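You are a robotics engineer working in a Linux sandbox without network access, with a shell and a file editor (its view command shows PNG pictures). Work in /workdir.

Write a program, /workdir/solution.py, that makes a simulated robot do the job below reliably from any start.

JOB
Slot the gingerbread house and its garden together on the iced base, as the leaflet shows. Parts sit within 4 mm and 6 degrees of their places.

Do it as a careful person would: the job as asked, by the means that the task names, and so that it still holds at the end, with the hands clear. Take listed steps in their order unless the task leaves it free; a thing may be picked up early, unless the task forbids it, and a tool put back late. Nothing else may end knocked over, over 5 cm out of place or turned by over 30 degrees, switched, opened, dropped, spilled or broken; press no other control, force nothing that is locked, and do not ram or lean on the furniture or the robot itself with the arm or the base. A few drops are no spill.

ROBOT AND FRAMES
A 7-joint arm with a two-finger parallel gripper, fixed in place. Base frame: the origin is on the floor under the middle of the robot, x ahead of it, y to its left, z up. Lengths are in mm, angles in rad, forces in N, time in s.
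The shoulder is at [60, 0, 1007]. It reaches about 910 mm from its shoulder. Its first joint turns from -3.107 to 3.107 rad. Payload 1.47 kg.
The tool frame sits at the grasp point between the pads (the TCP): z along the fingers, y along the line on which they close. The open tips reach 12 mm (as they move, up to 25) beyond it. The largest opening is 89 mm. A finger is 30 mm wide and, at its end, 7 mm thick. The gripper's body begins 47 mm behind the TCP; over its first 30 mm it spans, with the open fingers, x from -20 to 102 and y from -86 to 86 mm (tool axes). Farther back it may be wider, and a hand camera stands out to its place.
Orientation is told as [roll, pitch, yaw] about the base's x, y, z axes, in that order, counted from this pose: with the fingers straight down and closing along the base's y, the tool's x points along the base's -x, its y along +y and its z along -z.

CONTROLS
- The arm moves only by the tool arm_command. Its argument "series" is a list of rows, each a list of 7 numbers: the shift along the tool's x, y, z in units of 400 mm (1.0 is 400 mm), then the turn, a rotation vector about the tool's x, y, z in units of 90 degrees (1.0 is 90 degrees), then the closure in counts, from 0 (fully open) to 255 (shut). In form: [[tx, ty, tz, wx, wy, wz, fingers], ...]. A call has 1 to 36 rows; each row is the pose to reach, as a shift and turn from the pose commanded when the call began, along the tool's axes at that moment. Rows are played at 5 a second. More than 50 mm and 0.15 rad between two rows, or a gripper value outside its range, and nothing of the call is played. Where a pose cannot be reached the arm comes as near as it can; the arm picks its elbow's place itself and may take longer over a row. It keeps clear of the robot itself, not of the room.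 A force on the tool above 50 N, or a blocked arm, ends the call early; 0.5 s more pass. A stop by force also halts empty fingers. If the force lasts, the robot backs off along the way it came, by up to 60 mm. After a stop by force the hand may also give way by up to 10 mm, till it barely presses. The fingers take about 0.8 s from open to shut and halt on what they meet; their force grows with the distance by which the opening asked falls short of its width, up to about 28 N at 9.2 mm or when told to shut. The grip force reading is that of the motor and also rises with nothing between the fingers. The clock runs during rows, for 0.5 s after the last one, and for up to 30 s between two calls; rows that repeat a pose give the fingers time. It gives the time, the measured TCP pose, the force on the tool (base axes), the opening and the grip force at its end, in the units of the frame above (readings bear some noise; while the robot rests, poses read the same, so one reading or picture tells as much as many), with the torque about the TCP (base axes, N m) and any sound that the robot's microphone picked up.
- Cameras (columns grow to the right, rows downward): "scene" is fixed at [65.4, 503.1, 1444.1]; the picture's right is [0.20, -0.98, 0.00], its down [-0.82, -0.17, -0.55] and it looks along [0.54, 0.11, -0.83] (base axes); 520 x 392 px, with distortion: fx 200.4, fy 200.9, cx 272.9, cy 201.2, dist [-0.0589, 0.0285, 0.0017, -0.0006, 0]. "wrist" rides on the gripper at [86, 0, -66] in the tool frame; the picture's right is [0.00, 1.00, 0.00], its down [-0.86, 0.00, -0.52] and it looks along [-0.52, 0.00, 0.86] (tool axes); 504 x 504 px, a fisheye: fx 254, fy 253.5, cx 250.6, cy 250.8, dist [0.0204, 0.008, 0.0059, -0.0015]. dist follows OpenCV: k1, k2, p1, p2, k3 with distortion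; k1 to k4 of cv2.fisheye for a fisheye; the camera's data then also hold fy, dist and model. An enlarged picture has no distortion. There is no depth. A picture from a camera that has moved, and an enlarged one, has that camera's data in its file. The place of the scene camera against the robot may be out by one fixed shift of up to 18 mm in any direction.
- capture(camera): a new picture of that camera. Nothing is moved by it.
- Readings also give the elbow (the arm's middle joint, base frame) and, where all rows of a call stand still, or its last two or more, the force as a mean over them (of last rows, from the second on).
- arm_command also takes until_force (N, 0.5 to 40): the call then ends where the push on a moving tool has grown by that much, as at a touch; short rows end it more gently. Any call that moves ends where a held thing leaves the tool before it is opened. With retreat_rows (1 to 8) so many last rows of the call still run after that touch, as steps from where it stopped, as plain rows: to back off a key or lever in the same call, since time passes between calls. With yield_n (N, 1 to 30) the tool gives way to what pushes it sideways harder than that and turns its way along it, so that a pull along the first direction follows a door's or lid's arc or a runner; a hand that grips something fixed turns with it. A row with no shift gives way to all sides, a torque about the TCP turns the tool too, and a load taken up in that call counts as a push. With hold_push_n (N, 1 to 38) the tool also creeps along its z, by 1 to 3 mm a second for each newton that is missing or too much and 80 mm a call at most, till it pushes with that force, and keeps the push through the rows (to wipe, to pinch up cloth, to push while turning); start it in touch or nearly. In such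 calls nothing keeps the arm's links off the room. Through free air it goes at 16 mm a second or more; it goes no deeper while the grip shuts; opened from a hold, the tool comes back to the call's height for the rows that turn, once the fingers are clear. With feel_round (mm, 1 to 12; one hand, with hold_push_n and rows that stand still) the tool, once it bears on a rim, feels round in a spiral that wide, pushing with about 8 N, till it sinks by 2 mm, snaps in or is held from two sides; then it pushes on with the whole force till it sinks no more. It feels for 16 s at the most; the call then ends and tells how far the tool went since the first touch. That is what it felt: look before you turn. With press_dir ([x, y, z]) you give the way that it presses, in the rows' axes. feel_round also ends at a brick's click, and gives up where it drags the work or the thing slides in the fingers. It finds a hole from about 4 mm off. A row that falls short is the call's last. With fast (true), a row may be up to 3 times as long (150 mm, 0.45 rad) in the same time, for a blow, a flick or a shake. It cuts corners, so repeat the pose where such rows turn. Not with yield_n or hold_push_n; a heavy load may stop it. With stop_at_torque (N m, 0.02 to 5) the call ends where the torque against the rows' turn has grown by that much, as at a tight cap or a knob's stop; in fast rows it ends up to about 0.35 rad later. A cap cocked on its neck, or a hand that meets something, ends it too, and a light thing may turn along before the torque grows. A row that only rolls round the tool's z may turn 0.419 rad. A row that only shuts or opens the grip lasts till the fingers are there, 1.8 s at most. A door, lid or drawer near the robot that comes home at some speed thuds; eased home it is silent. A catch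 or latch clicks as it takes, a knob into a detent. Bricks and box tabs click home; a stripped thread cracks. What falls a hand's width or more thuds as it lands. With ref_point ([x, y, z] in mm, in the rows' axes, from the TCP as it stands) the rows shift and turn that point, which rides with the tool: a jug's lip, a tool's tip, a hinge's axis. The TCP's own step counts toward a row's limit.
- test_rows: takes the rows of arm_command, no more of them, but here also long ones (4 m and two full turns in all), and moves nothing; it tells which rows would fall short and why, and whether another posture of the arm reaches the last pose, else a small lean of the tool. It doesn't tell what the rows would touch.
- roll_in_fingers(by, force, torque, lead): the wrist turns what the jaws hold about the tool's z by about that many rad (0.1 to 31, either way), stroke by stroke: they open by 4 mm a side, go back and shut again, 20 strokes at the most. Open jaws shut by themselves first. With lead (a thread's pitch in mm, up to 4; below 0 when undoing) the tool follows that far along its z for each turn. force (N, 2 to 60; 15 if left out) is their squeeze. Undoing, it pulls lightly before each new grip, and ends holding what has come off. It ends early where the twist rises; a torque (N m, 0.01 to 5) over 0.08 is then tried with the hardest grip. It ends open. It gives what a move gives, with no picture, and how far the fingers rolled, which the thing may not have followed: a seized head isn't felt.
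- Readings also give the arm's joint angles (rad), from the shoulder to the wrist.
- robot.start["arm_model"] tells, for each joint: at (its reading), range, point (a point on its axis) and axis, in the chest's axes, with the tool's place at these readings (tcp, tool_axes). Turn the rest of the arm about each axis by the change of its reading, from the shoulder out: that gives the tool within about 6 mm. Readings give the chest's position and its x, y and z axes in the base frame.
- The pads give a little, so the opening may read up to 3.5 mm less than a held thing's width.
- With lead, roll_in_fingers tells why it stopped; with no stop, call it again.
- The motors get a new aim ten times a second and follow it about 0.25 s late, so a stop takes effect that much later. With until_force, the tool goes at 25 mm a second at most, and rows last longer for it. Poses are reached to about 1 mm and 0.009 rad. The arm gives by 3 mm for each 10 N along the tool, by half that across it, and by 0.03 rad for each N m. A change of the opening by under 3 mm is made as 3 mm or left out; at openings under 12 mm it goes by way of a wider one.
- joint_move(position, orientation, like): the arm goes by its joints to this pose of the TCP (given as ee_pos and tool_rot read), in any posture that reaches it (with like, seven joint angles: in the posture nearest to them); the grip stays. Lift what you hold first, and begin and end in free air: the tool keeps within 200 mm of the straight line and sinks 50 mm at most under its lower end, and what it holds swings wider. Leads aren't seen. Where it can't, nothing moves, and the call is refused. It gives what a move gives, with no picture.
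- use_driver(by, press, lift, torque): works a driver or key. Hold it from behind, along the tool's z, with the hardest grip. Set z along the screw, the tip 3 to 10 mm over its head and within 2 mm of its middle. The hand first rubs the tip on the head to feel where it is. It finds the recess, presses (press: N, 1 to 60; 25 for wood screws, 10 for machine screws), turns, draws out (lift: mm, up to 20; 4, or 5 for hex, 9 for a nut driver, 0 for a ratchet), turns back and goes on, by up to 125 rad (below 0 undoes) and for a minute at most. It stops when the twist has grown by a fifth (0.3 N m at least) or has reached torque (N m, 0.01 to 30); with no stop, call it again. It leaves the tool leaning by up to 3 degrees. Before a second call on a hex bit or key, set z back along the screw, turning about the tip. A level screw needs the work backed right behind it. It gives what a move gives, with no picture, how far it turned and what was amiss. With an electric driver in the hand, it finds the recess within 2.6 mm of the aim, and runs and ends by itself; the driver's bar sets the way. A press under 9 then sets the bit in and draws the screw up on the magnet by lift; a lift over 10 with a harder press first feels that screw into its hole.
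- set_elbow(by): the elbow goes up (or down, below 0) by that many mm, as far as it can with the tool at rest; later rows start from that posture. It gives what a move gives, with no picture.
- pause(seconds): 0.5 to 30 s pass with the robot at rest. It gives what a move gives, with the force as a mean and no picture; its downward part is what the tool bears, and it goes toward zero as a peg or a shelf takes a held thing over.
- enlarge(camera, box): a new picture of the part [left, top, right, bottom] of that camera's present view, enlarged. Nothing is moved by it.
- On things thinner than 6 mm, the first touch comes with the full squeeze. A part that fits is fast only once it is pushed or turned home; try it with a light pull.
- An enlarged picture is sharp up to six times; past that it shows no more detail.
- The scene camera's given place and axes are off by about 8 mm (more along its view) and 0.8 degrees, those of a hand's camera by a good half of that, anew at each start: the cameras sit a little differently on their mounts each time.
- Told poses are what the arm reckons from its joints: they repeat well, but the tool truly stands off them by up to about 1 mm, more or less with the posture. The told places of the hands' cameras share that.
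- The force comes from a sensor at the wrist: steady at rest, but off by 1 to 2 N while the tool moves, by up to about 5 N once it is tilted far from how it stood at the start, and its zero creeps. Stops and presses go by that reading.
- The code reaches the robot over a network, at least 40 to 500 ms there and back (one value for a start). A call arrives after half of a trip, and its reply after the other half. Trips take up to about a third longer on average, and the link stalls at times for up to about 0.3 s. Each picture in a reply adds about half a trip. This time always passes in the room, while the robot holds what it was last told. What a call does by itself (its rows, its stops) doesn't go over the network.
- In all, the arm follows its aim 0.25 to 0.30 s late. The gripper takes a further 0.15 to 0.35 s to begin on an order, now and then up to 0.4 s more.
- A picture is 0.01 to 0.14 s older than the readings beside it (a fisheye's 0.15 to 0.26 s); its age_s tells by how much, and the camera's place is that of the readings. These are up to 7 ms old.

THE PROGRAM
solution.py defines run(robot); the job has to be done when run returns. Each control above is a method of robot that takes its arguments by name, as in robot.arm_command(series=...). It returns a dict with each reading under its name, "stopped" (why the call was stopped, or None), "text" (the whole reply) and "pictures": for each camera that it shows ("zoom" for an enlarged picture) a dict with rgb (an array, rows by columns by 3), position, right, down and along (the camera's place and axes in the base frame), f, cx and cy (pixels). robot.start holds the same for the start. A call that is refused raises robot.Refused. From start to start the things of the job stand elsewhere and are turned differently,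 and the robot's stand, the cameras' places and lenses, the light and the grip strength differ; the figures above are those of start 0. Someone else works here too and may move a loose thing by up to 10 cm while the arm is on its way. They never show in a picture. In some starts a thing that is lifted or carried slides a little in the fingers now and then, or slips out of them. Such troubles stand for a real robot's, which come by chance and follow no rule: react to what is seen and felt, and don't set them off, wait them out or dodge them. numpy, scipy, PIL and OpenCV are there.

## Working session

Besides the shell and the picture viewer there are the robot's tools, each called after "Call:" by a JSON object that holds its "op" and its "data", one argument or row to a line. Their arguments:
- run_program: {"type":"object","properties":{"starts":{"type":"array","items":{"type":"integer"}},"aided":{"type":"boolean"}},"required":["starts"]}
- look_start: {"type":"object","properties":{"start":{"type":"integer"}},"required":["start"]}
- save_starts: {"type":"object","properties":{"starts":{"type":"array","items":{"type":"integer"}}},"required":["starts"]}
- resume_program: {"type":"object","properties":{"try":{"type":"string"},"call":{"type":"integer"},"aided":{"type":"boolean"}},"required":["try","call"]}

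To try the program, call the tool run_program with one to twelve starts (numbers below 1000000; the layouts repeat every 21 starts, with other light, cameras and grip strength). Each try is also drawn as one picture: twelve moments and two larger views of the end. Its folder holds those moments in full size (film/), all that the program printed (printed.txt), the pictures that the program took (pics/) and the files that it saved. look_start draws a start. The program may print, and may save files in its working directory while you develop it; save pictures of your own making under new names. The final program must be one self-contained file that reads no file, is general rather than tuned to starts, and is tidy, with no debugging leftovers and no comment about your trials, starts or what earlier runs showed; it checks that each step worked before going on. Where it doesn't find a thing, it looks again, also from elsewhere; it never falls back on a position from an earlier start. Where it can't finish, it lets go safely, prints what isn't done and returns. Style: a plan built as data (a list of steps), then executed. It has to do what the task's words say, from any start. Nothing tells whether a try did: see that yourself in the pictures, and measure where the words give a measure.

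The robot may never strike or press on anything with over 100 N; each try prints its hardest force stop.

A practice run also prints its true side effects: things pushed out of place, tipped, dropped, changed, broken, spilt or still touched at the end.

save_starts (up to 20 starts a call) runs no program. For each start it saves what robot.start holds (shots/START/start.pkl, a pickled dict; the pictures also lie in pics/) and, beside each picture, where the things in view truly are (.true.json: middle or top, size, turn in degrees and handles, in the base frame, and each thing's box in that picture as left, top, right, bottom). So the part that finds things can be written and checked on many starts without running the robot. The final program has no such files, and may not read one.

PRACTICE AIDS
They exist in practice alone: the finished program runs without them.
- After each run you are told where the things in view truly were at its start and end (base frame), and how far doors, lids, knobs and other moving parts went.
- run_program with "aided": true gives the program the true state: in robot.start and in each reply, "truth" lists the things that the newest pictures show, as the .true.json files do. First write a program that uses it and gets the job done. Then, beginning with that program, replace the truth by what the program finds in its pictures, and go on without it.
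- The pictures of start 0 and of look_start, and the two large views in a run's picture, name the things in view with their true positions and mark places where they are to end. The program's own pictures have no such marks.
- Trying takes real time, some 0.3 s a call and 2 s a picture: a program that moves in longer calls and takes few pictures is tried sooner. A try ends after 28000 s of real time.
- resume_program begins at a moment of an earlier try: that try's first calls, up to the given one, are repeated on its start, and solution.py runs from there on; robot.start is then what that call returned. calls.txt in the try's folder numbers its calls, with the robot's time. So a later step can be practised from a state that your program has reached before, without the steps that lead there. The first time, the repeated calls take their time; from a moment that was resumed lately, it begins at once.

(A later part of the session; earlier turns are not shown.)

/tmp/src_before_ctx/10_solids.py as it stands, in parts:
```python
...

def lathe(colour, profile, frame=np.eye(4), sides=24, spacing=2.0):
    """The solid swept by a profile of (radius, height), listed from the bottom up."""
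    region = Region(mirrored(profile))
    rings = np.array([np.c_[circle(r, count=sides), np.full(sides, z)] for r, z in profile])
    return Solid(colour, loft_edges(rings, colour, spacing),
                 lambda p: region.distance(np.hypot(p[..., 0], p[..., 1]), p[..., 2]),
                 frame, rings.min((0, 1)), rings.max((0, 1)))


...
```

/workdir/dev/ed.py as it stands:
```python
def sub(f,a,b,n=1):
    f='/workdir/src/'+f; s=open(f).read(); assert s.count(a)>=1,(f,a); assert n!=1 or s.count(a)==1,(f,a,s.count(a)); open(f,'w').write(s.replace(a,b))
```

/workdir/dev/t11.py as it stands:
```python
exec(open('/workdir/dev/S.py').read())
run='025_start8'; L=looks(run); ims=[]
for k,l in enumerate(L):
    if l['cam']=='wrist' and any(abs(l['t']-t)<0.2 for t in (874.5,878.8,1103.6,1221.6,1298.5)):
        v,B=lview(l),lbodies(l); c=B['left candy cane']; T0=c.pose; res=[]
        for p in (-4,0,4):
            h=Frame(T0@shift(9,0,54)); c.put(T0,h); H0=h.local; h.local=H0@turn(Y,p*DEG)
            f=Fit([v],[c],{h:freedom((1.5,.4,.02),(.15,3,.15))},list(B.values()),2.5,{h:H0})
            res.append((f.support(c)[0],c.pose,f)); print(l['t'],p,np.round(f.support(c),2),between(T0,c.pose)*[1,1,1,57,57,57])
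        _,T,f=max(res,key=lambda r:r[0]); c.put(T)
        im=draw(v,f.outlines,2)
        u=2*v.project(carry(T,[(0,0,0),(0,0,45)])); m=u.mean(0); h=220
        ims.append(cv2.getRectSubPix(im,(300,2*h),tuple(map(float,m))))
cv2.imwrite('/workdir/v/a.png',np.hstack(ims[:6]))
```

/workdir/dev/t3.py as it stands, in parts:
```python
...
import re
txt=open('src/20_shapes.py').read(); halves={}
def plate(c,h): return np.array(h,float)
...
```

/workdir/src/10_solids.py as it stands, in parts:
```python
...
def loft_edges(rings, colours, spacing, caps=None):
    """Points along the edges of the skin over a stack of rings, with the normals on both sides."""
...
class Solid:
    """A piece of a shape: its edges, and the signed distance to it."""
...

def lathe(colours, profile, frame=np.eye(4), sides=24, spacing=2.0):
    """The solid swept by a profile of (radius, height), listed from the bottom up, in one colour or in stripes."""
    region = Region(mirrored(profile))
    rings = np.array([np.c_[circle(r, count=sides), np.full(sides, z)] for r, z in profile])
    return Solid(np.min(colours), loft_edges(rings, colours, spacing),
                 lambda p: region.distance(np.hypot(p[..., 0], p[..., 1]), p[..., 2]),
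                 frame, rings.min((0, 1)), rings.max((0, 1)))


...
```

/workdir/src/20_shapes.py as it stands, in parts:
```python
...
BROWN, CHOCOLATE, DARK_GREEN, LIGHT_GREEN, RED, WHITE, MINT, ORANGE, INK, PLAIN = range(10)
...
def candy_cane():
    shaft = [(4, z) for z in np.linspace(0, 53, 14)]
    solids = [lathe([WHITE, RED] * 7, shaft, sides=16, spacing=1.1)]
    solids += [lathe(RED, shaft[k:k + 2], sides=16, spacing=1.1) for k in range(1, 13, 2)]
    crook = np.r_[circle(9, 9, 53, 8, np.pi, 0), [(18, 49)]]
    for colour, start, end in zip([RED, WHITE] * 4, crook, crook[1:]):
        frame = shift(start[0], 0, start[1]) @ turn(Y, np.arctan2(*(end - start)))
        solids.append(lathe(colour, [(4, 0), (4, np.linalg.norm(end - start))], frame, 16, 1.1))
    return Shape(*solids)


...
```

View /workdir/v/a.png

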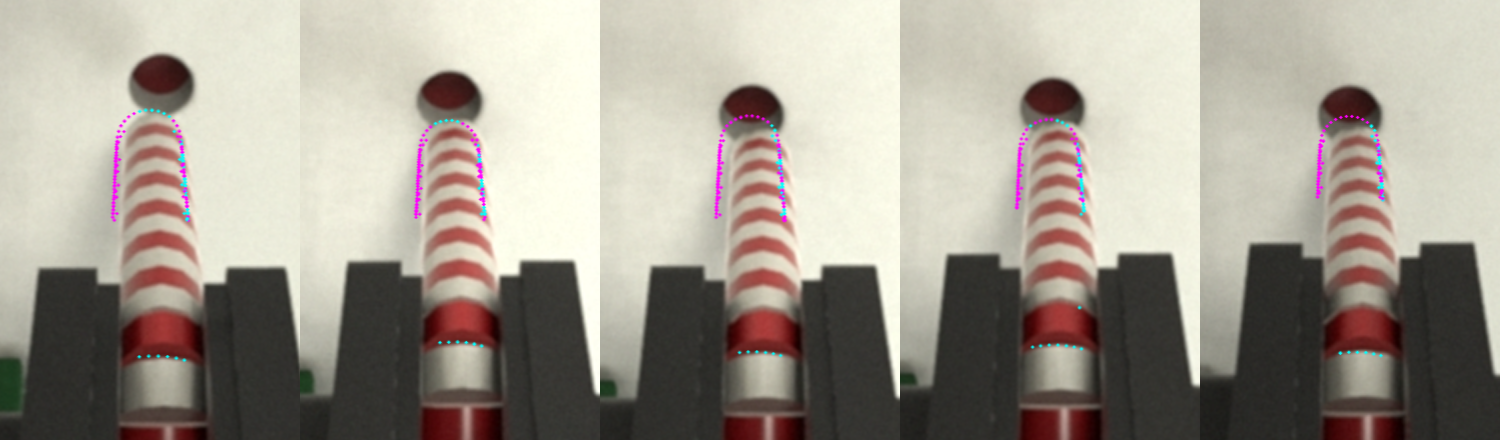

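```bash
cd /workdir && python3 - <<'E'
import sys; sys.path.insert(0,'/workdir/dev')
from ed import sub
sub('20_shapes.py','''    shaft = [(4, z) for z in np.linspace(0, 53, 14)]
    solids = [lathe([WHITE, RED] * 7, shaft, sides=16, spacing=1.1)]
    solids += [lathe(RED, shaft[k:k + 2], sides=16, spacing=1.1) for k in range(1, 13, 2)]
''','''    shaft = [(3.7, z) for z in np.linspace(0, 53, 14)]
    solids = [lathe(PLAIN, shaft[::13], sides=16)]
    solids += [lathe(RED, shaft[k:k + 2], sides=16, spacing=1.1) for k in range(1, 13, 2)]
''')
sub('10_solids.py','''def lathe(colours, profile, frame=np.eye(4), sides=24, spacing=2.0):
    """The solid swept by a profile of (radius, height), listed from the bottom up, in one colour or in stripes."""''','''def lathe(colour, profile, frame=np.eye(4), sides=24, spacing=2.0):
    """The solid swept by a profile of (radius, height), listed from the bottom up."""''')
sub('10_solids.py','''    return Solid(np.min(colours), loft_edges(rings, colours, spacing),
                 lambda''','''    return Solid(colour, loft_edges(rings, colour, spacing),
                 lambda''')
E
python3 dev/t11.py
```

```text
874.5 -4 [80.51  0.54] [ 4.04  0.25 -0.46  0.   -3.59 -0.  ]
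874.5 0 [39.73  0.24] [ 0.31 -0.07 -0.05 -0.   -0.35  0.  ]
874.5 4 [46.2   0.28] [-0.23 -0.22  0.01 -0.02  0.09  0.  ]
878.8 -4 [75.97  0.51] [ 4.26  0.49 -0.46  0.02 -3.63 -0.01]
878.8 0 [40.59  0.25] [ 0.49 -0.13 -0.06 -0.01 -0.4   0.  ]
878.8 4 [53.16  0.31] [-4.91 -0.01  0.82 -0.01  4.25  0.  ]
1103.6 -4 [77.39  0.52] [ 4.37  0.61 -0.47  0.05 -3.7  -0.02]
1103.6 0 [39.99  0.25] [ 0.49 -0.18 -0.06 -0.02 -0.39  0.  ]
1103.6 4 [49.48  0.3 ] [-4.35 -0.24  0.72 -0.02  3.8   0.01]
1221.6 -4 [79.34  0.54] [ 4.51  0.71 -0.48  0.06 -3.82 -0.02]
1221.6 0 [37.91  0.24] [ 0.46 -0.03 -0.05 -0.   -0.35  0.  ]
1221.6 4 [54.43  0.33] [-4.1   0.19  0.66  0.02  3.54 -0.  ]
1298.5 -4 [68.31  0.52] [ 4.91  0.44 -0.52  0.03 -4.25 -0.01]
1298.5 0 [36.87  0.26] [ 0.73 -0.08 -0.1  -0.01 -0.63  0.  ]
1298.5 4 [46.66  0.3 ] [-3.26 -0.39  0.5  -0.04  2.75  0.01]
```

View /workdir/v/a.png

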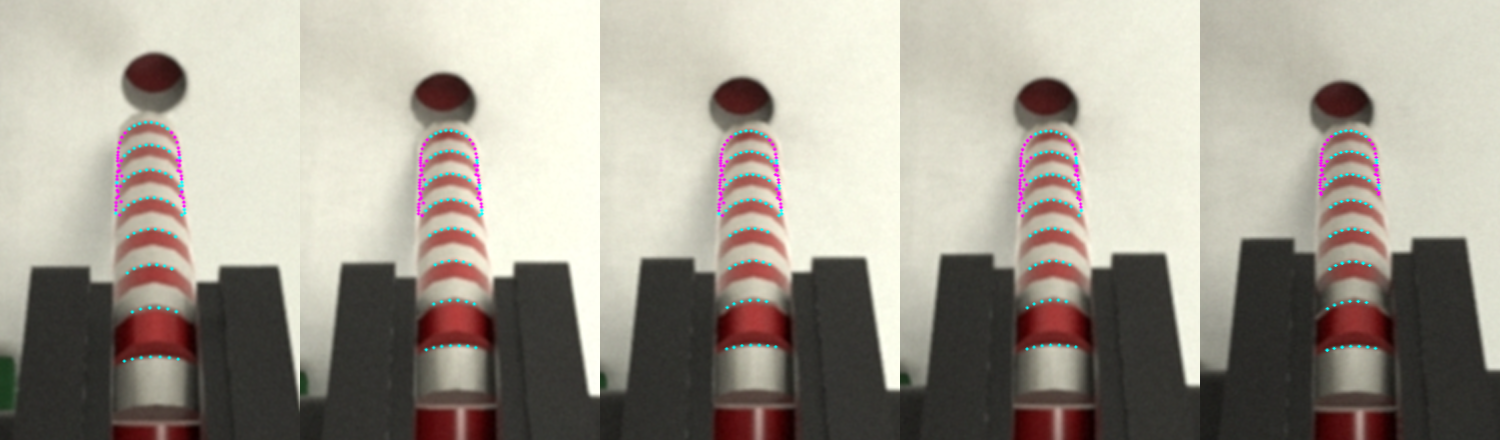

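```bash
cd /workdir && awk '$1>=558 && $1<=662' runs/025_start0/dev.log | grep -E "grip|measured|closed|held|  chimney|Hold|PROBE" | cut -c1-170; echo; awk '$1>=585 && $1<=670' runs/025_start8/dev.log | grep -E "grip|measured|closed|held|Hold|PROBE|settle" | cut -c1-170; echo;  awk '$1>=65 && $1<=235' runs/025_start8/dev.log | grep -E "grip|measured|closed|held|PROBE" | cut -c1-150
```

```text
 558.3   grip (array([ 0.,  0., 34.]), array([0., 1., 0.]), 'lean 0 0 cost 0.3') 0.5s
 566.7   measured True 
 569.0         chimney [ 0.05  1.74 -0.01 -0.01  0.   -0.02] 
 569.0   measured True 
 574.6   closed 30.5 F 4.6 joints [ 0.14  0.39  0.03  2.06 -0.01  0.69 -0.59]
 581.1         Hold [ 0.77  0.06 -3.54  0.43 -1.51  0.26] IH [ 0.77  0.06 -3.54  0.43 -1.51  0.26] sd [0.25 0.35 0.18 0.76 0.34 0.78]
 581.1         Hold [-4.03 -0.23 -0.    1.04  1.09  0.91] IH [-4.03 -0.23 -0.    1.04  1.09  0.91] sd [0.15 0.32 0.02 0.93 0.34 1.05]
 581.1   held [ 0.67  4.81 23.52  0.78 -0.65  0.92] IH [-4.  -0.2 -0.   1.   1.1  0.9] w 30.5 
 586.2         Hold [-0.08 -0.27  0.    0.25  0.15  0.57] IH [-4.1  -0.5  -0.    1.29  1.24  1.48] sd [0.15 0.26 0.02 1.06 0.34 1.19]
 586.2   held [-0.01  1.05 11.57  0.33 -0.6   0.78] IH [-4.1 -0.5 -0.   1.3  1.2  1.5] w 30.5 
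 596.2   PROBE [0. 0.] at [-0.28  0.23  3.93 -0.18 -0.13 -0.03] F [-0.51  0.17  2.1 ] end 0.0
 604.3         chimney [-0.54 -5.41  0.03 -0.34  0.01 -0.32] 
 616.7         chimney [-0.07 -0.24 -0.1  -0.47 -0.28 -1.  ] 
 616.7   grip (array([ 0.,  0., 34.]), array([0., 1., 0.]), 'lean 1 0 cost 0.3') 0.1s
 623.9   measured True 
 627.0         chimney [ 0.03 -0.2   0.01 -0.    0.    1.25] 
 627.0   measured True 
 633.1   closed 30.5 F 5.1 joints [ 0.59  0.48  0.27  1.63 -0.14  1.07  0.21]
 636.6         Hold [ 0.2   0.08 -0.27  0.22 -0.74  0.36] IH [ 0.2   0.08 -0.27  0.22 -0.74  0.36] sd [0.29 0.38 0.2  0.78 0.34 0.86]
 636.6         Hold [-0.16  0.    0.   -0.07 -0.57  0.03] IH [-0.16  0.    0.   -0.07 -0.57  0.03] sd [0.13 0.4  0.02 1.21 0.3  1.39]
 636.6   held [-0.03 -0.53 23.95 -0.58  0.4  -0.06] IH [-0.2  0.   0.  -0.1 -0.6  0. ] w 30.5 
 641.4         Hold [-0.03  0.   -0.   -0.03  0.02 -0.06] IH [-0.19 -0.   -0.   -0.1  -0.55 -0.03] sd [0.15 0.4  0.02 1.29 0.34 1.42]
 641.4   held [-0.07  0.31 11.72 -0.09  0.19 -0.1 ] IH [-0.2 -0.  -0.  -0.1 -0.5 -0. ] w 30.5 
 652.7   PROBE [0. 0.] at [-0.13  0.26  0.53 -0.03 -0.1   0.07] F [-0.32 -0.38  0.4 ] end 0.0
 660.8         chimney [-0.8   0.82  0.26 -0.42  0.1  -0.09] 
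 660.8   grip (array([ 0.,  0., 42.]), array([-1.,  0.,  0.]), 'lean 0 0 cost 0.1') 1.0s

 585.7   grip (array([ 0.,  0., 42.]), array([-1.,  0.,  0.]), 'lean 0 0 cost 0.1') 1.2s
 596.2   measured True TRUE [ 0.9 -0.9 -1.8] yaw -0.1 tilt 0
 598.2   measured True TRUE [-0.7 -0.4 -1.9] yaw 0.3 tilt 0
 603.2   closed 4.9 F 26.7 joints [ 0.86  0.73  0.27  1.54 -0.22  0.92 -0.93]
 609.3         Hold [ 1.59  0.13 -2.95  0.01 -0.94 -0.01] IH [ 1.59  0.13 -2.95  0.01 -0.94 -0.01] sd [0.51 0.14 0.98 0.15 1.24 0.15]
 609.3         Hold [-0.07 -0.43 -0.    0.02 -0.    0.02] IH [-0.07 -0.43 -0.    0.02 -0.    0.02] sd [0.34 0.1  0.02 0.14 0.02 0.15]
 609.3   held [-0.51 -0.85 25.87  0.02 -0.1   0.11] IH [-0.1 -0.4 -0.   0.  -0.   0. ] w 4.9 TRUE [-0.8  0.9 -1.3] yaw 0.5 tilt 0
 613.4         Hold [ 0.06  1.25 -0.   -0.01 -0.   -0.06] IH [-0.01  0.81 -0.    0.01 -0.   -0.04] sd [0.3  0.09 0.02 0.14 0.02 0.15]
 613.4   held [ 0.16  1.92 13.48  0.03 -0.15  0.05] IH [-0.   0.8 -0.   0.  -0.  -0. ] w 4.9 TRUE [-0.7 -0.8 -1.9] yaw 0.5 tilt 0
 617.8   PROBE [0. 0.] at [-0.11  0.05  9.48 -0.09  0.25  0.05] F [ 0.15 -0.62  2.1 ] end -0.2
 619.4         Hold [-0.04 -0.15  0.   -0.03 -0.    0.01] IH [-0.05  0.66 -0.   -0.02 -0.   -0.03] sd [0.33 0.13 0.02 0.14 0.02 0.15]
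 619.4   held [-0.31 -0.03 13.88 -0.15  0.29  0.06] IH [-0.   0.7 -0.  -0.  -0.  -0. ] w 4.9 TRUE [-0.6 -0.6 -1.4] yaw 0.5 tilt 0
 621.5   settle [ 1.3   0.46 12.89 -0.03  0.06  0.23]
 625.2   PROBE [ 0.8 -0.1] at [ 0.74 -0.05  9.09 -0.03 -0.05  0.23] F [ 0.11 -0.84  3.9 ] end 0.0
 626.8         Hold [ 1.7  -0.75 -3.32  0.03 -0.94  0.03] IH [ 1.65 -0.09 -3.32  0.02 -0.94  0.  ] sd [0.53 0.13 1.03 0.14 1.47 0.15]
 626.8         Hold [ 0.04 -0.11  0.    0.    0.    0.01] IH [ 1.69 -0.19 -3.32  0.02 -0.94  0.01] sd [0.32 0.12 0.02 0.14 0.02 0.15]
 626.8   held [ 3.76 -0.86  9.53  0.   -0.86 -0.27] IH [ 1.7 -0.2 -3.3  0.  -0.9  0. ] w 4.9 TRUE [-2.2  0.5  1. ] yaw -0.2 tilt 0
 629.9   settle [-1.07  0.21 12.01  0.17 -0.23 -0.05]
 637.2   PROBE [-0.9 -0.3] at [-0.83 -0.68  5.21  0.17 -0.12 -0.05] F [ 0.19 -3.03 10.4 ] end -0.7
 639.0         Hold [ 0.37 -0.05  0.   -0.02  0.    0.  ] IH [ 2.06 -0.25 -3.31  0.01 -0.94  0.01] sd [0.32 0.11 0.02 0.15 0.02 0.15]
 639.0   held [-0.03 -0.53 12.5   0.18 -0.23  0.02] IH [ 2.1 -0.2 -3.3  0.  -0.9  0. ] w 4.9 TRUE [-2.7  0.7  1.9] yaw -0.4 tilt 1
 645.5   PROBE [ 0.7 -0.9] at [ 0.12 -1.39  5.5   0.24 -0.17  0.02] F [ 0.32 -0.24  1.6 ] end -1.3
 647.4         Hold [ 0.17  0.09 -0.41  0.01 -0.15 -0.01] IH [ 2.23 -0.16 -3.72  0.02 -1.09  0.01] sd [0.49 0.12 0.95 0.15 1.55 0.15]
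 647.4         Hold [-0.    0.07 -0.    0.01 -0.   -0.01] IH [ 2.06 -0.17 -3.31  0.01 -0.94  0.01] sd [0.33 0.12 0.02 0.15 0.02 0.15]
 647.4   held [ 0.37 -0.59 12.42  0.19 -0.21 -0.  ] IH [ 2.1 -0.2 -3.3  0.  -0.9  0. ] w 4.9 TRUE [-2.2  0.2  0.9] yaw -0.4 tilt 1
 656.0   PROBE [ 1.2 -0.9] at [ 0.59 -0.63  5.72  0.19 -0.21 -0.  ] F [ 0.13 -0.48  1.7 ] end -0.8
 657.8         Hold [ 0.08  0.01  0.    0.   -0.   -0.  ] IH [ 2.14 -0.16 -3.31  0.02 -0.94  0.01] sd [0.32 0.12 0.02 0.15 0.02 0.15]
 657.8   held [ 1.52 -0.57 11.9   0.03 -0.19  0.02] IH [ 2.1 -0.2 -3.3  0.  -0.9  0. ] w 4.9 TRUE [-2.7  0.8  1.6] yaw -0.5 tilt 1
 668.2   PROBE [ 1.8 -0.9] at [ 1.57 -0.86 -2.8   0.03 -0.19  0.02] F [-0.16  0.12  0.5 ] end 0.7

  65.0   grip (array([-14.,   0.,  65.]), array([-0.9,  0. , -0.3]), 'lean 20 20 cost 2.7') 2.2s
  83.4   measured True TRUE [ 0.8 -0.4 -1.9] yaw -0.1 tilt 0
  86.8   measured True TRUE [ 1.8 -0.4 -1.9] yaw -0.2 tilt 0
  91.7   closed 5.2 F 26.3 joints [ 0.77  0.93  0.43  1.15 -0.66  1.36 -0.85]
  98.5   held [-0.73  0.64 26.81  0.34 -0.34  0.07] IH [-0.1 -0.4 -0.  -0.1  0.   0.1] w 5.2 TRUE [ 1.2  0.  -2.1] yaw -0.5 tilt 0
 102.2   held [-0.27  0.51 13.14  0.12  0.12  0.02] IH [-0.3  0.4 -0.  -0.1  0.  -0. ] w 5.2 TRUE [ 2.  -1.4 -2.1] yaw -0.4 tilt 0
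 106.4   PROBE [0. 0.] at [-0.03  0.06  8.42 -0.37 -0.22 -0.04] F [-0.53 -0.35  2.3 ] end 2.5
 108.0   held [-1.01  0.18 13.36  0.11  0.09 -0.08] IH [-0.6  0.6 -0.  -0.   0.  -0.1] w 5.2 TRUE [ 2.8 -1.2 -2.1] yaw -0.4 tilt 0
 113.2   PROBE [-1.1  0. ] at [-0.93  0.02  7.97 -0.1  -0.37 -0.04] F [-0.14  0.48  3.3 ] end 2.5
 114.8   held [ 1.18 -0.3   7.87 -0.04 -0.19  0.03] IH [ 1.5  0.5 -3.9 -0.  -0.3 -0. ] w 5.2 TRUE [ 0.9 -0.8  2. ] yaw -0.4 tilt 0
 123.1   PROBE [-1.8  0. ] at [-1.79  0.1   4.93 -0.04 -0.07  0.03] F [0.65 0.52 2.1 ] end -2.5
 125.0   held [-1.01 -0.14 12.64 -0.03 -0.25 -0.02] IH [ 1.5  0.6 -3.9 -0.  -0.3 -0.1] w 5.2 TRUE [ 0.3 -1.2  1.5] yaw -0.4 tilt 0
 133.7   PROBE [ 0.  -0.8] at [ 0.24 -0.6   4.06  0.19  0.04 -0.05] F [-0.44  0.08  1.6 ] end 2.5
 135.7   held [-0.45 -0.64 12.39  0.25  0.23 -0.07] IH [ 1.5  0.6 -3.9  0.1 -0.3 -0.1] w 5.2 TRUE [ 0.1 -1.2  1.9] yaw -0.4 tilt 1
 150.0   PROBE [-1.2 -0.7] at [-1.07 -0.64 -3.03 -0.02 -0.11  0.07] F [0.14 0.02 0.1 ] end -2.5
 155.8   grip (array([14.,  0., 65.]), array([ 0.9,  0. , -0.3]), 'lean 20 20 cost 2.7') 1.3s
 165.0   measured True TRUE [ 0.1 -0.3 -1.9] yaw 0.0 tilt 0
 167.2   measured True TRUE [-2.8  0.2 -1.9] yaw -0.1 tilt 0
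 172.1   closed 5.2 F 25.9 joints [0.86 0.8  0.15 1.39 0.28 0.84 1.78]
 179.7   held [-1.24 -1.57 26.87 -0.32  0.11 -0.14] IH [ 0.  -0.4  0.  -0.1  0.   0.1] w 4.9 TRUE [-1.9  0.2 -2. ] yaw -0.3 tilt 0
 183.8   held [ 0.43 -0.28 12.97 -0.14 -0.26  0.33] IH [ 0.  -0.3  0.  -0.  -0.   0.1] w 4.9 TRUE [-1.5  0.1 -1.5] yaw 0.2 tilt 0
 192.6   PROBE [0. 0.] at [ 0.36 -0.16  9.04 -0.24  0.02  0.03] F [0.76 0.17 2.3 ] end -2.5
 194.2   held [-0.48  0.02 13.19 -0.23 -0.15 -0.  ] IH [ 0.  -0.4  0.  -0.1 -0.   0.1] w 4.9 TRUE [-2.  -0.4 -2.1] yaw -0.5 tilt 0
 198.3   PROBE [0.3 0.5] at [ 0.07  0.94  8.88  0.15  0.25 -0.03] F [0.04 0.22 1.6 ] end -2.5
 199.9   held [ 0.18 -0.19 12.99 -0.2  -0.02  0.01] IH [-0.  -0.4  0.  -0.1  0.   0.1] w 4.9 TRUE [-2.2  0.5 -2. ] yaw -0.5 tilt 0
 204.7   PROBE [1.4 0.1] at [ 1.34 -0.23  8.5  -0.2   0.03 -0.05] F [ 0.44 -0.08  1.5 ] end -2.5
 206.3   held [ 1.62 -0.03 12.9   0.12  0.12  0.01] IH [-0.1 -0.4 -0.  -0.   0.   0.1] w 4.9 TRUE [-2.4 -0.  -2.2] yaw -0.4 tilt 1
 210.3   PROBE [1.5 0.6] at [1.56 1.01 8.62 0.12 0.23 0.13] F [ 0.58 -0.06  1.3 ] end -2.5
 211.9   held [ 1.35  0.11 12.52  0.02 -0.29 -0.01] IH [-0.2 -0.4 -0.  -0.   0.   0.1] w 4.9 TRUE [-2.4 -0.3 -2.3] yaw -0.5 tilt 0
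 220.4   PROBE [2.2 0. ] at [2.62 0.55 4.49 0.18 0.   0.05] F [ 2.58 -0.09  1.4 ] end -2.5
 222.4   held [ 1.25 -0.27 11.89  0.16  0.28 -0.  ] IH [-0.5  0.  -0.   0.   0.   0. ] w 4.9 TRUE [-2.4  0.2 -1.8] yaw -0.4 tilt 1
 233.8   PROBE [ 3.1 -0.2] at [ 3.01 -0.21  0.76  0.22  0.17 -0.02] F [-0.44  0.09  1.5 ] end 2.5
```

```bash
cd /workdir; wc -l src/*.py dev/*.py; cat build.sh; cat src/00_head.py src/10_solids.py src/20_shapes.py
```

```text
   114 src/00_head.py
   174 src/10_solids.py
   107 src/20_shapes.py
   120 src/30_views.py
   141 src/40_fit.py
   171 src/45_search.py
   215 src/50_arm.py
   129 src/60_plan.py
   106 src/65_grips.py
   397 src/70_scene.py
   120 src/75_insert.py
   185 src/80_build.py
    55 dev/S.py
     2 dev/_state.py
    55 dev/ba0.py
     2 dev/ed.py
   157 dev/hooks.py
    51 dev/kin.py
     9 dev/lay.py
    77 dev/lib0.py
    15 dev/mkresume.py
    12 dev/t1.py
    24 dev/t10.py
    14 dev/t11.py
    20 dev/t2.py
    31 dev/t3.py
    30 dev/t4.py
    17 dev/t5.py
    25 dev/t6.py
     9 dev/t7.py
    16 dev/t8.py
    16 dev/t9.py
    30 dev/util.py
    31 dev/x1.py
    22 dev/x10.py
    35 dev/x11.py
    40 dev/x12.py
    29 dev/x13.py
    29 dev/x14.py
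    20 dev/x2.py
    24 dev/x3.py
     7 dev/x4.py
    21 dev/x5.py
    15 dev/x6.py
    24 dev/x7.py
    22 dev/x8.py
    26 dev/x9.py
    25 dev/xh.py
  3016 total
#!/bin/bash
# build.sh [extra files appended]
cat /workdir/src/[0-9]*.py "$@" > /workdir/solution.py
"""Builds the gingerbread house and its garden on the iced base, in the leaflet's order.

Every thing is known by its shape. It is found by its colours, and its pose is then measured by
fitting its outline to the pictures. Lengths are in mm, angles in rad, poses are 4 x 4 matrices.
"""

from collections import namedtuple
from contextlib import suppress
from functools import lru_cache
from itertools import product

import cv2
import numpy as np
from scipy.ndimage import gaussian_filter, gaussian_filter1d, maximum_filter, uniform_filter, uniform_filter1d
from scipy.spatial.transform import Rotation
from scipy.special import expit

X, Y, Z = np.eye(3)
DEG = np.pi / 180


# ---------------------------------------------------------------------------------------------
# Poses
# ---------------------------------------------------------------------------------------------

def unit(v):
    v = np.asarray(v, float)
    return v / (np.linalg.norm(v, axis=-1, keepdims=True) + 1e-12)


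def pose(rotation=np.eye(3), position=(0, 0, 0)):
    T = np.eye(4)
    T[:3, :3], T[:3, 3] = rotation, position
    return T


def shift(x=0.0, y=0.0, z=0.0):
    return pose(position=(x, y, z))


def turn(axis, angle):
    return pose(Rotation.from_rotvec(np.multiply(axis, angle)).as_matrix())


def spot(x, y, z=0.0, yaw=0.0):
    return shift(x, y, z) @ turn(Z, yaw)


def inverse(T):
    return pose(T[:3, :3].T, -T[:3, :3].T @ T[:3, 3])


def twist(step):
    """The pose given by a shift and a rotation vector."""
    return pose(Rotation.from_rotvec(step[3:]).as_matrix(), step[:3])


def between(A, B):
    """The shift and the rotation vector from A to B, in A's axes."""
    T = inverse(A) @ B
    return np.r_[T[:3, 3], Rotation.from_matrix(T[:3, :3]).as_rotvec()]


def apart(A, B):
    """The distance and the angle between two poses."""
    step = between(A, B)
    return np.linalg.norm(step[:3]), np.linalg.norm(step[3:])


def carry(T, points):
    return np.asarray(points, float) @ T[:3, :3].T + T[:3, 3]


def bearing(v):
    return np.arctan2(v[1], v[0])


def wrap(angle):
    return (angle + np.pi) % (2 * np.pi) - np.pi


def ramp(value, low, high):
    return np.clip((value - low) / (high - low), 0, 1)


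class Frame:
    """A pose that rides on another one."""

    def __init__(self, local, parent=None):
        self.local, self.parent = local, parent

    @property
    def pose(self):
        return self.local if self.parent is None else self.parent.pose @ self.local

    @property
    def position(self):
        return self.pose[:3, 3]

    def put(self, T, parent=None):
        self.local, self.parent = (T if parent is None else inverse(parent.pose) @ T), parent

    def rides_on(self, frame):
        return self is frame or (self.parent is not None and self.parent.rides_on(frame))


class Body(Frame):
    """A thing of known shape."""

    def __init__(self, name, shape, local, parent=None):
        super().__init__(local, parent)
        self.name, self.shape = name, shape


# ---------------------------------------------------------------------------------------------
# Solids
# ---------------------------------------------------------------------------------------------

Edges = namedtuple("Edges", "points tangents left right colours")


class Region:
    """The signed distance to a flat outline with holes."""

    def __init__(self, outline, holes=()):
        outline = np.array(outline, float)
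        self.cell = max(0.2, np.ptp(outline, axis=0).max() / 700)
        self.low, self.high = outline.min(0) - 20, outline.max(0) + 20
        mask = np.zeros(np.ceil((self.high - self.low) / self.cell).astype(int)[::-1] + 1, np.uint8)
        for fill, loop in [(1, outline)] + [(0, hole) for hole in holes]:
            corners = np.round((np.array(loop) - self.low) / self.cell * 16).astype(np.int32)
            cv2.fillPoly(mask, [corners], fill, shift=4)
        outside, inside = (cv2.distanceTransform(m, cv2.DIST_L2, 0) for m in (1 - mask, mask))
        self.field = (outside - inside) * self.cell

    def distance(self, u, v):
        near_u, near_v = np.clip(u, self.low[0], self.high[0]), np.clip(v, self.low[1], self.high[1])
        column = ((near_u - self.low[0]) / self.cell + 0.5).astype(int)
        row = ((near_v - self.low[1]) / self.cell + 0.5).astype(int)
        return self.field[row, column] + np.hypot(u - near_u, v - near_v)


def loft_edges(rings, colours, spacing, caps=None):
    """Points along the edges of the skin over a stack of rings, with the normals on both sides."""
    onward = np.roll(rings, -1, 1)
    faces = unit(np.cross(onward[:-1] - rings[1:], onward[1:] - rings[:-1]))
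    if caps is None:
        caps = unit([-np.cross(rings[0], onward[0]).sum(0), np.cross(rings[-1], onward[-1]).sum(0)])
    bands = np.concatenate([np.broadcast_to(caps[0], faces[:1].shape), faces,
                            np.broadcast_to(caps[1], faces[:1].shape)])
    colours = np.broadcast_to(colours, len(rings))[:, None].repeat(rings.shape[1], 1)
    around, along = (rings, onward, bands[:-1], bands[1:]), (rings[:-1], rings[1:], np.roll(faces, 1, 1), faces)
    start, end, left, right = (np.r_[a.reshape(-1, 3), b.reshape(-1, 3)] for a, b in zip(around, along))
    colours = np.r_[colours.ravel(), colours[:-1].ravel()]
    counts = np.ceil(np.linalg.norm(end - start, axis=1) / spacing).astype(int)
    edge = np.repeat(np.arange(len(counts)), counts)
    share = (np.arange(len(edge)) - (np.cumsum(counts) - counts)[edge] + 0.5) / counts[edge]
    points = start[edge] + share[:, None] * (end - start)[edge]
    return Edges(points, unit(end - start)[edge], left[edge], right[edge], colours[edge])


def joined(edge_sets):
    return Edges(*(np.concatenate(field) for field in zip(*edge_sets)))


def counterclockwise(loop):
    loop = np.array(loop, float)
    onward = np.roll(loop, -1, 0)
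    return loop if (loop[:, 0] * onward[:, 1] - loop[:, 1] * onward[:, 0]).sum() > 0 else loop[::-1]


class Solid:
    """A piece of a shape: its edges, and the signed distance to it."""

    def __init__(self, colour, edges, field, frame, low, high):
        self.colour, self.field, self.frame, self.back = colour, field, frame, inverse(frame)
        self.low, self.high = np.array(low, float), np.array(high, float)
        self.corners = carry(frame, list(product(*zip(low, high))))
        self.edges = Edges(carry(frame, edges.points), *(v @ frame[:3, :3].T for v in edges[1:4]), edges.colours)

    def distance(self, points, cap):
        points = carry(self.back, points)
        near = ((points > self.low - cap) & (points < self.high + cap)).all(-1)
        distance = np.full(near.shape, float(cap))
        distance[near] = np.minimum(self.field(points[near]), cap)
        return distance

    def hit(self, origin, rays, margin):
        """How far each ray goes till it comes within the margin of the solid."""
        origin, rays = carry(self.back, origin), rays @ self.frame[:3, :3] + 1e-9
        a, b = (self.low - margin - origin) / rays, (self.high + margin - origin) / rays
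        enter, leave = np.maximum(np.minimum(a, b).max(1), 0), np.maximum(a, b).min(1)
        depth, through = np.full(len(rays), np.inf), np.flatnonzero(leave > enter)
        if len(through):
            steps = np.linspace(enter[through], leave[through], 40, axis=1)
            inside = self.field(origin + steps[..., None] * rays[through, None]) < margin
            depth[through] = np.where(inside, steps, np.inf).min(1)
        return depth


def prism(colour, outline, bottom, top, holes=(), frame=np.eye(4), spacing=1.5, rims_only=False):
    """An outline drawn out along z. With rims_only it is known by the rims of its top face alone."""
    region = Region(outline, holes)

    def field(p):
        across, along = region.distance(p[..., 0], p[..., 1]), np.maximum(bottom - p[..., 2], p[..., 2] - top)
        return np.hypot(np.maximum(across, 0), np.maximum(along, 0)) + np.minimum(np.maximum(across, along), 0)

    loops = [counterclockwise(outline)] + [counterclockwise(hole)[::-1] for hole in holes]
    rings = [np.array([np.c_[loop, np.full(len(loop), z)] for z in (bottom, top)]) for loop in loops]
    edges = joined(loft_edges(ring, colour, spacing, (-Z, Z)) for ring in rings)
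    if rims_only:
        edges = Edges(*(column[edges.right[:, 2] > 0.9] for column in edges))
        edges = edges._replace(left=0.01 * edges.left - Z)
    return Solid(colour, edges, field, frame, [*loops[0].min(0), bottom], [*loops[0].max(0), top])


def lathe(colour, profile, frame=np.eye(4), sides=24, spacing=2.0):
    """The solid swept by a profile of (radius, height), listed from the bottom up."""
    region = Region(mirrored(profile))
    rings = np.array([np.c_[circle(r, count=sides), np.full(sides, z)] for r, z in profile])
    return Solid(colour, loft_edges(rings, colour, spacing),
                 lambda p: region.distance(np.hypot(p[..., 0], p[..., 1]), p[..., 2]),
                 frame, rings.min((0, 1)), rings.max((0, 1)))


def circle(radius, x=0.0, y=0.0, count=24, first=0.0, last=None):
    angles = np.linspace(0, 2 * np.pi, count, endpoint=False) if last is None else np.linspace(first, last, count)
    return np.c_[x + radius * np.cos(angles), y + radius * np.sin(angles)]


def rectangle(length, width, x=0.0, y=0.0, corner=0.0):
    return np.concatenate([
        circle(corner, x + sx * (length / 2 - corner), y + sy * (width / 2 - corner),
               5 if corner else 1, k * np.pi / 2, (k + 1) * np.pi / 2)
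        for k, (sx, sy) in enumerate([(1, 1), (-1, 1), (-1, -1), (1, -1)])])


def mirrored(half):
    """The whole outline from its right half, listed from the bottom up."""
    half = np.array(half, float)
    return np.r_[half, half[half[:, 0] > 0][::-1] * (-1, 1)]


class Shape:
    """A union of solids. The more gloss, the more its edges count even where their colour is off."""

    def __init__(self, *solids, gloss=0.0):
        self.solids, self.gloss = solids, gloss
        self.low = np.min([solid.corners.min(0) for solid in solids], 0)
        self.high = np.max([solid.corners.max(0) for solid in solids], 0)
        self.centre, self.radius = (self.low + self.high) / 2, np.linalg.norm(self.high - self.low) / 2
        edges = joined(solid.edges for solid in solids)
        on_skin = np.abs(self.distance(edges.points)) < 0.7
        self.edges = Edges(*(field[on_skin] for field in edges))
        _, sparse = np.unique(np.round(self.edges.points / 3), axis=0, return_index=True)
        self.points = self.edges.points[sparse]

    def distance(self, points, cap=3.0):
        """The signed distance of the points, told up to the cap."""
        near = ((points > self.low - cap) & (points < self.high + cap)).all(-1)
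        distance = np.full(near.shape, float(cap))
        if near.any():
            distance[near] = np.min([solid.distance(points[near], cap) for solid in self.solids], 0)
        return distance


def carry_many(poses, points):
    return points @ poses[:, :3, :3].transpose(0, 2, 1) + poses[:, None, :3, 3]


def clearance(shape, poses, bodies, cap):
    """The least distance from the bodies of a shape at each of the poses, told up to the cap."""
    poses = np.reshape(poses, (-1, 4, 4))
    least = np.full(len(poses), float(cap))
    for body in bodies:
        there = inverse(body.pose) @ poses
        back = np.linalg.inv(there)
        near = least > -1
        for one, other, placed in ((shape, body.shape, there), (body.shape, shape, back)):
            corners = carry_many(placed, np.array(list(product(*zip(one.low, one.high)))))
            near &= ((corners.min(1) < other.high + cap) & (corners.max(1) > other.low - cap)).all(1)
        for one, other, placed in ((shape, body.shape, there), (body.shape, shape, back)):
            if near.any():
                least[near] = np.minimum(least[near], other.distance(carry_many(placed[near], one.points), cap).min(1))
    return least


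# ---------------------------------------------------------------------------------------------
# The kit, and the hand
# ---------------------------------------------------------------------------------------------

BROWN, CHOCOLATE, DARK_GREEN, LIGHT_GREEN, RED, WHITE, MINT, ORANGE, INK, PLAIN = range(10)
BLACK = CHOCOLATE

THICK = 6.0
PLAY = 1.2
BOARD = 20.0
DEPTH = 8.0
STOCK_DEPTH = 11.0
SLOPE = 40 * DEG
UPRIGHT = turn(X, np.pi / 2)
SIDEWAYS = pose(np.c_[Y, Z, X])


def plate(colour, half):
    """A flat part that stands on the origin, along x."""
    return Shape(prism(colour, mirrored(half), -THICK / 2, THICK / 2, frame=UPRIGHT))


def slot(length, x, y):
    return rectangle(length + 1.6, THICK + PLAY, x, y)


def slot_across(length, x, y):
    return rectangle(THICK + PLAY, length + 1.6, x, y)


def iced_base():
    holes = [slot(30, 0, -12), circle(12.25, -112, 70), slot(120, 0, 0), slot(120, 0, 80)]
    for side in (-1, 1):
        holes += [slot_across(112, 45 * side, 40), slot(70, 78 * side, -94), circle(4.5, 34 * side, -58),
                  slot(30, 102 * side, -35), slot_across(30, 102 * side, -35)]
    return Shape(prism(WHITE, rectangle(268, 218, corner=15), -DEPTH, 0, holes, spacing=2, rims_only=True),
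                 prism(PLAIN, rectangle(280, 230), -BOARD, -DEPTH, spacing=5),
                 *(prism(BROWN, circle(8, 0, -32 - 21 * k), 0, 0.8) for k in range(4)))


def candy_cane():
    shaft = [(3.7, z) for z in np.linspace(0, 53, 14)]
    solids = [lathe(PLAIN, shaft[::13], sides=16)]
    solids += [lathe(RED, shaft[k:k + 2], sides=16, spacing=1.1) for k in range(1, 13, 2)]
    crook = np.r_[circle(9, 9, 53, 8, np.pi, 0), [(18, 49)]]
    for colour, start, end in zip([RED, WHITE] * 4, crook, crook[1:]):
        frame = shift(start[0], 0, start[1]) @ turn(Y, np.arctan2(*(end - start)))
        solids.append(lathe(colour, [(4, 0), (4, np.linalg.norm(end - start))], frame, 16, 1.1))
    return Shape(*solids)


def sugar_snowman():
    return Shape(
        lathe(WHITE, [(11.5, 0), (11.5, 10), (14, 12.5), (15, 16.5), (14.2, 21.5), (12, 26), (9.5, 29)]),
        lathe(RED, [(10.2, 29), (10.8, 30.5), (10.2, 32)]),
        lathe(WHITE, [(9, 32), (10.6, 35), (11, 38), (10.4, 41.5), (8.5, 45)]),
        lathe(CHOCOLATE, [(11.7, 45), (11.7, 47)]),
        lathe(CHOCOLATE, [(7, 47), (7, 57)]),
        lathe(ORANGE, [(1.3, 10), (1.3, 15)], shift(z=38) @ UPRIGHT, 12, 0.7), gloss=0.7)


TREE = [(15, 0), (15, 12), (27, 12), (16.7, 31), (22.7, 31), (12.3, 49), (17.4, 49)]
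WALL = plate(BROWN, [(56, 0), (56, 62), (45, 62), (43.6, 59), (43.6, 31), (36.4, 31), (36.4, 59), (35, 62)])
GABLE = plate(BROWN, [(40, 0), (41.4, 3), (41.4, 32), (48.6, 32), (48.6, 3), (50, 0), (60, 0), (60, 58), (40.2, 74.6),
                      (45.3, 80.6), (46, 83.9), (38.3, 90.3), (35, 89.2), (30.2, 83), (0, 108.3)])
DOOR = plate(CHOCOLATE, np.r_[[(15, 0)], circle(15, 0, 34, 5, 0, np.pi / 2).round(6)])
FENCE = plate(BROWN, [(35, 0), (35, 29.6), (28, 36.4), (21, 29.5), (14, 36.4), (7, 29.5), (0, 36.4)])
DARK_TREE = plate(DARK_GREEN, TREE + [(6.7, 66), (5, 66), (3.6, 63), (3.6, 33)])
LIGHT_TREE = plate(LIGHT_GREEN, [(3.6, 34.6), (3.6, 3), (5, 0)] + TREE + [(0, 76)])
ROOF = Shape(prism(BROWN, rectangle(90, 124), 0, THICK, [rectangle(16, 8.4, 0, y) for y in (-40, 40)]),
             lathe(RED, [(9, 6), (9, 16), (7.5, 20.5), (4.5, 23), (0.5, 24)]))
CHIMNEY = Shape(prism(BROWN, mirrored([(0, 11.5), (14.8, 0), (14.8, 38)]), -13, 13, frame=UPRIGHT),
                prism(WHITE, rectangle(31.4, 27.2, corner=1.5), 38, 40))
CANE = candy_cane()
SNOWMAN = sugar_snowman()
BASE = iced_base()
RACK = Shape(prism(WHITE, rectangle(272, 300, 0, -115, 12), -BOARD, 0, spacing=3, rims_only=True))
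TRAY = Shape(prism(MINT, rectangle(271, 300, 0, -68, 12), -BOARD, 0, spacing=3, rims_only=True))
LEANING = turn(X, 60 * DEG)
LEAFLET = Shape(prism(PLAIN, rectangle(430, 305, 0, 150), -4, 4, frame=LEANING, spacing=4),
                prism(PLAIN, rectangle(430, 150, 0, 75), 0, 3, spacing=8))
TABLE = Shape(prism(PLAIN, rectangle(3000, 3000), -40, 0, spacing=3000))


def fingertip(opening):
    return np.interp(opening, [22, 47, 70, 89], [25, 23.5, 19, 12])


@lru_cache(maxsize=None)
def hand(opening):
    """The gripper, the hand camera and the wrist, in the tool frame."""
    pad, tip = opening / 2, fingertip(opening)
    knuckle = np.interp(opening, [0, 22, 47, 89], [53, 62, 73, 86])
    solids = [prism(BLACK, mirrored([(22, -45), (26, -52), (38, -110), (38, -165)]), -54, 54, frame=UPRIGHT, spacing=3),
              prism(BLACK, rectangle(24, 30, -47), -125, -82, spacing=3),
              lathe(BLACK, [(46, -300), (46, -165)], spacing=6)]
    for side in (-1, 1):
        links = [(pad + 1, tip - 40), (pad + 16, tip - 38), (pad + 22, tip - 44), (knuckle - 6, tip - 62),
                 (knuckle, tip - 68), (knuckle, tip - 80), (pad + 1, tip - 80)]
        solids += [prism(BLACK, rectangle(30, 7, 0, side * (pad + 3.5)), tip - 40, tip, spacing=3),
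                   prism(BLACK, rectangle(20, 7, 0, side * (pad + 10.5)), tip - 45, tip - 8, spacing=3),
                   prism(BLACK, np.multiply(links, (side, 1)), -18, 18, frame=SIDEWAYS, spacing=3)]
    camera = prism(BLACK, [(30, -135), (30, -100), (74, -66), (100, -62), (111, -75), (111, -110)], -18, 18,
                   frame=UPRIGHT, spacing=3)
    return Shape(*solids), Shape(*solids, camera)
```

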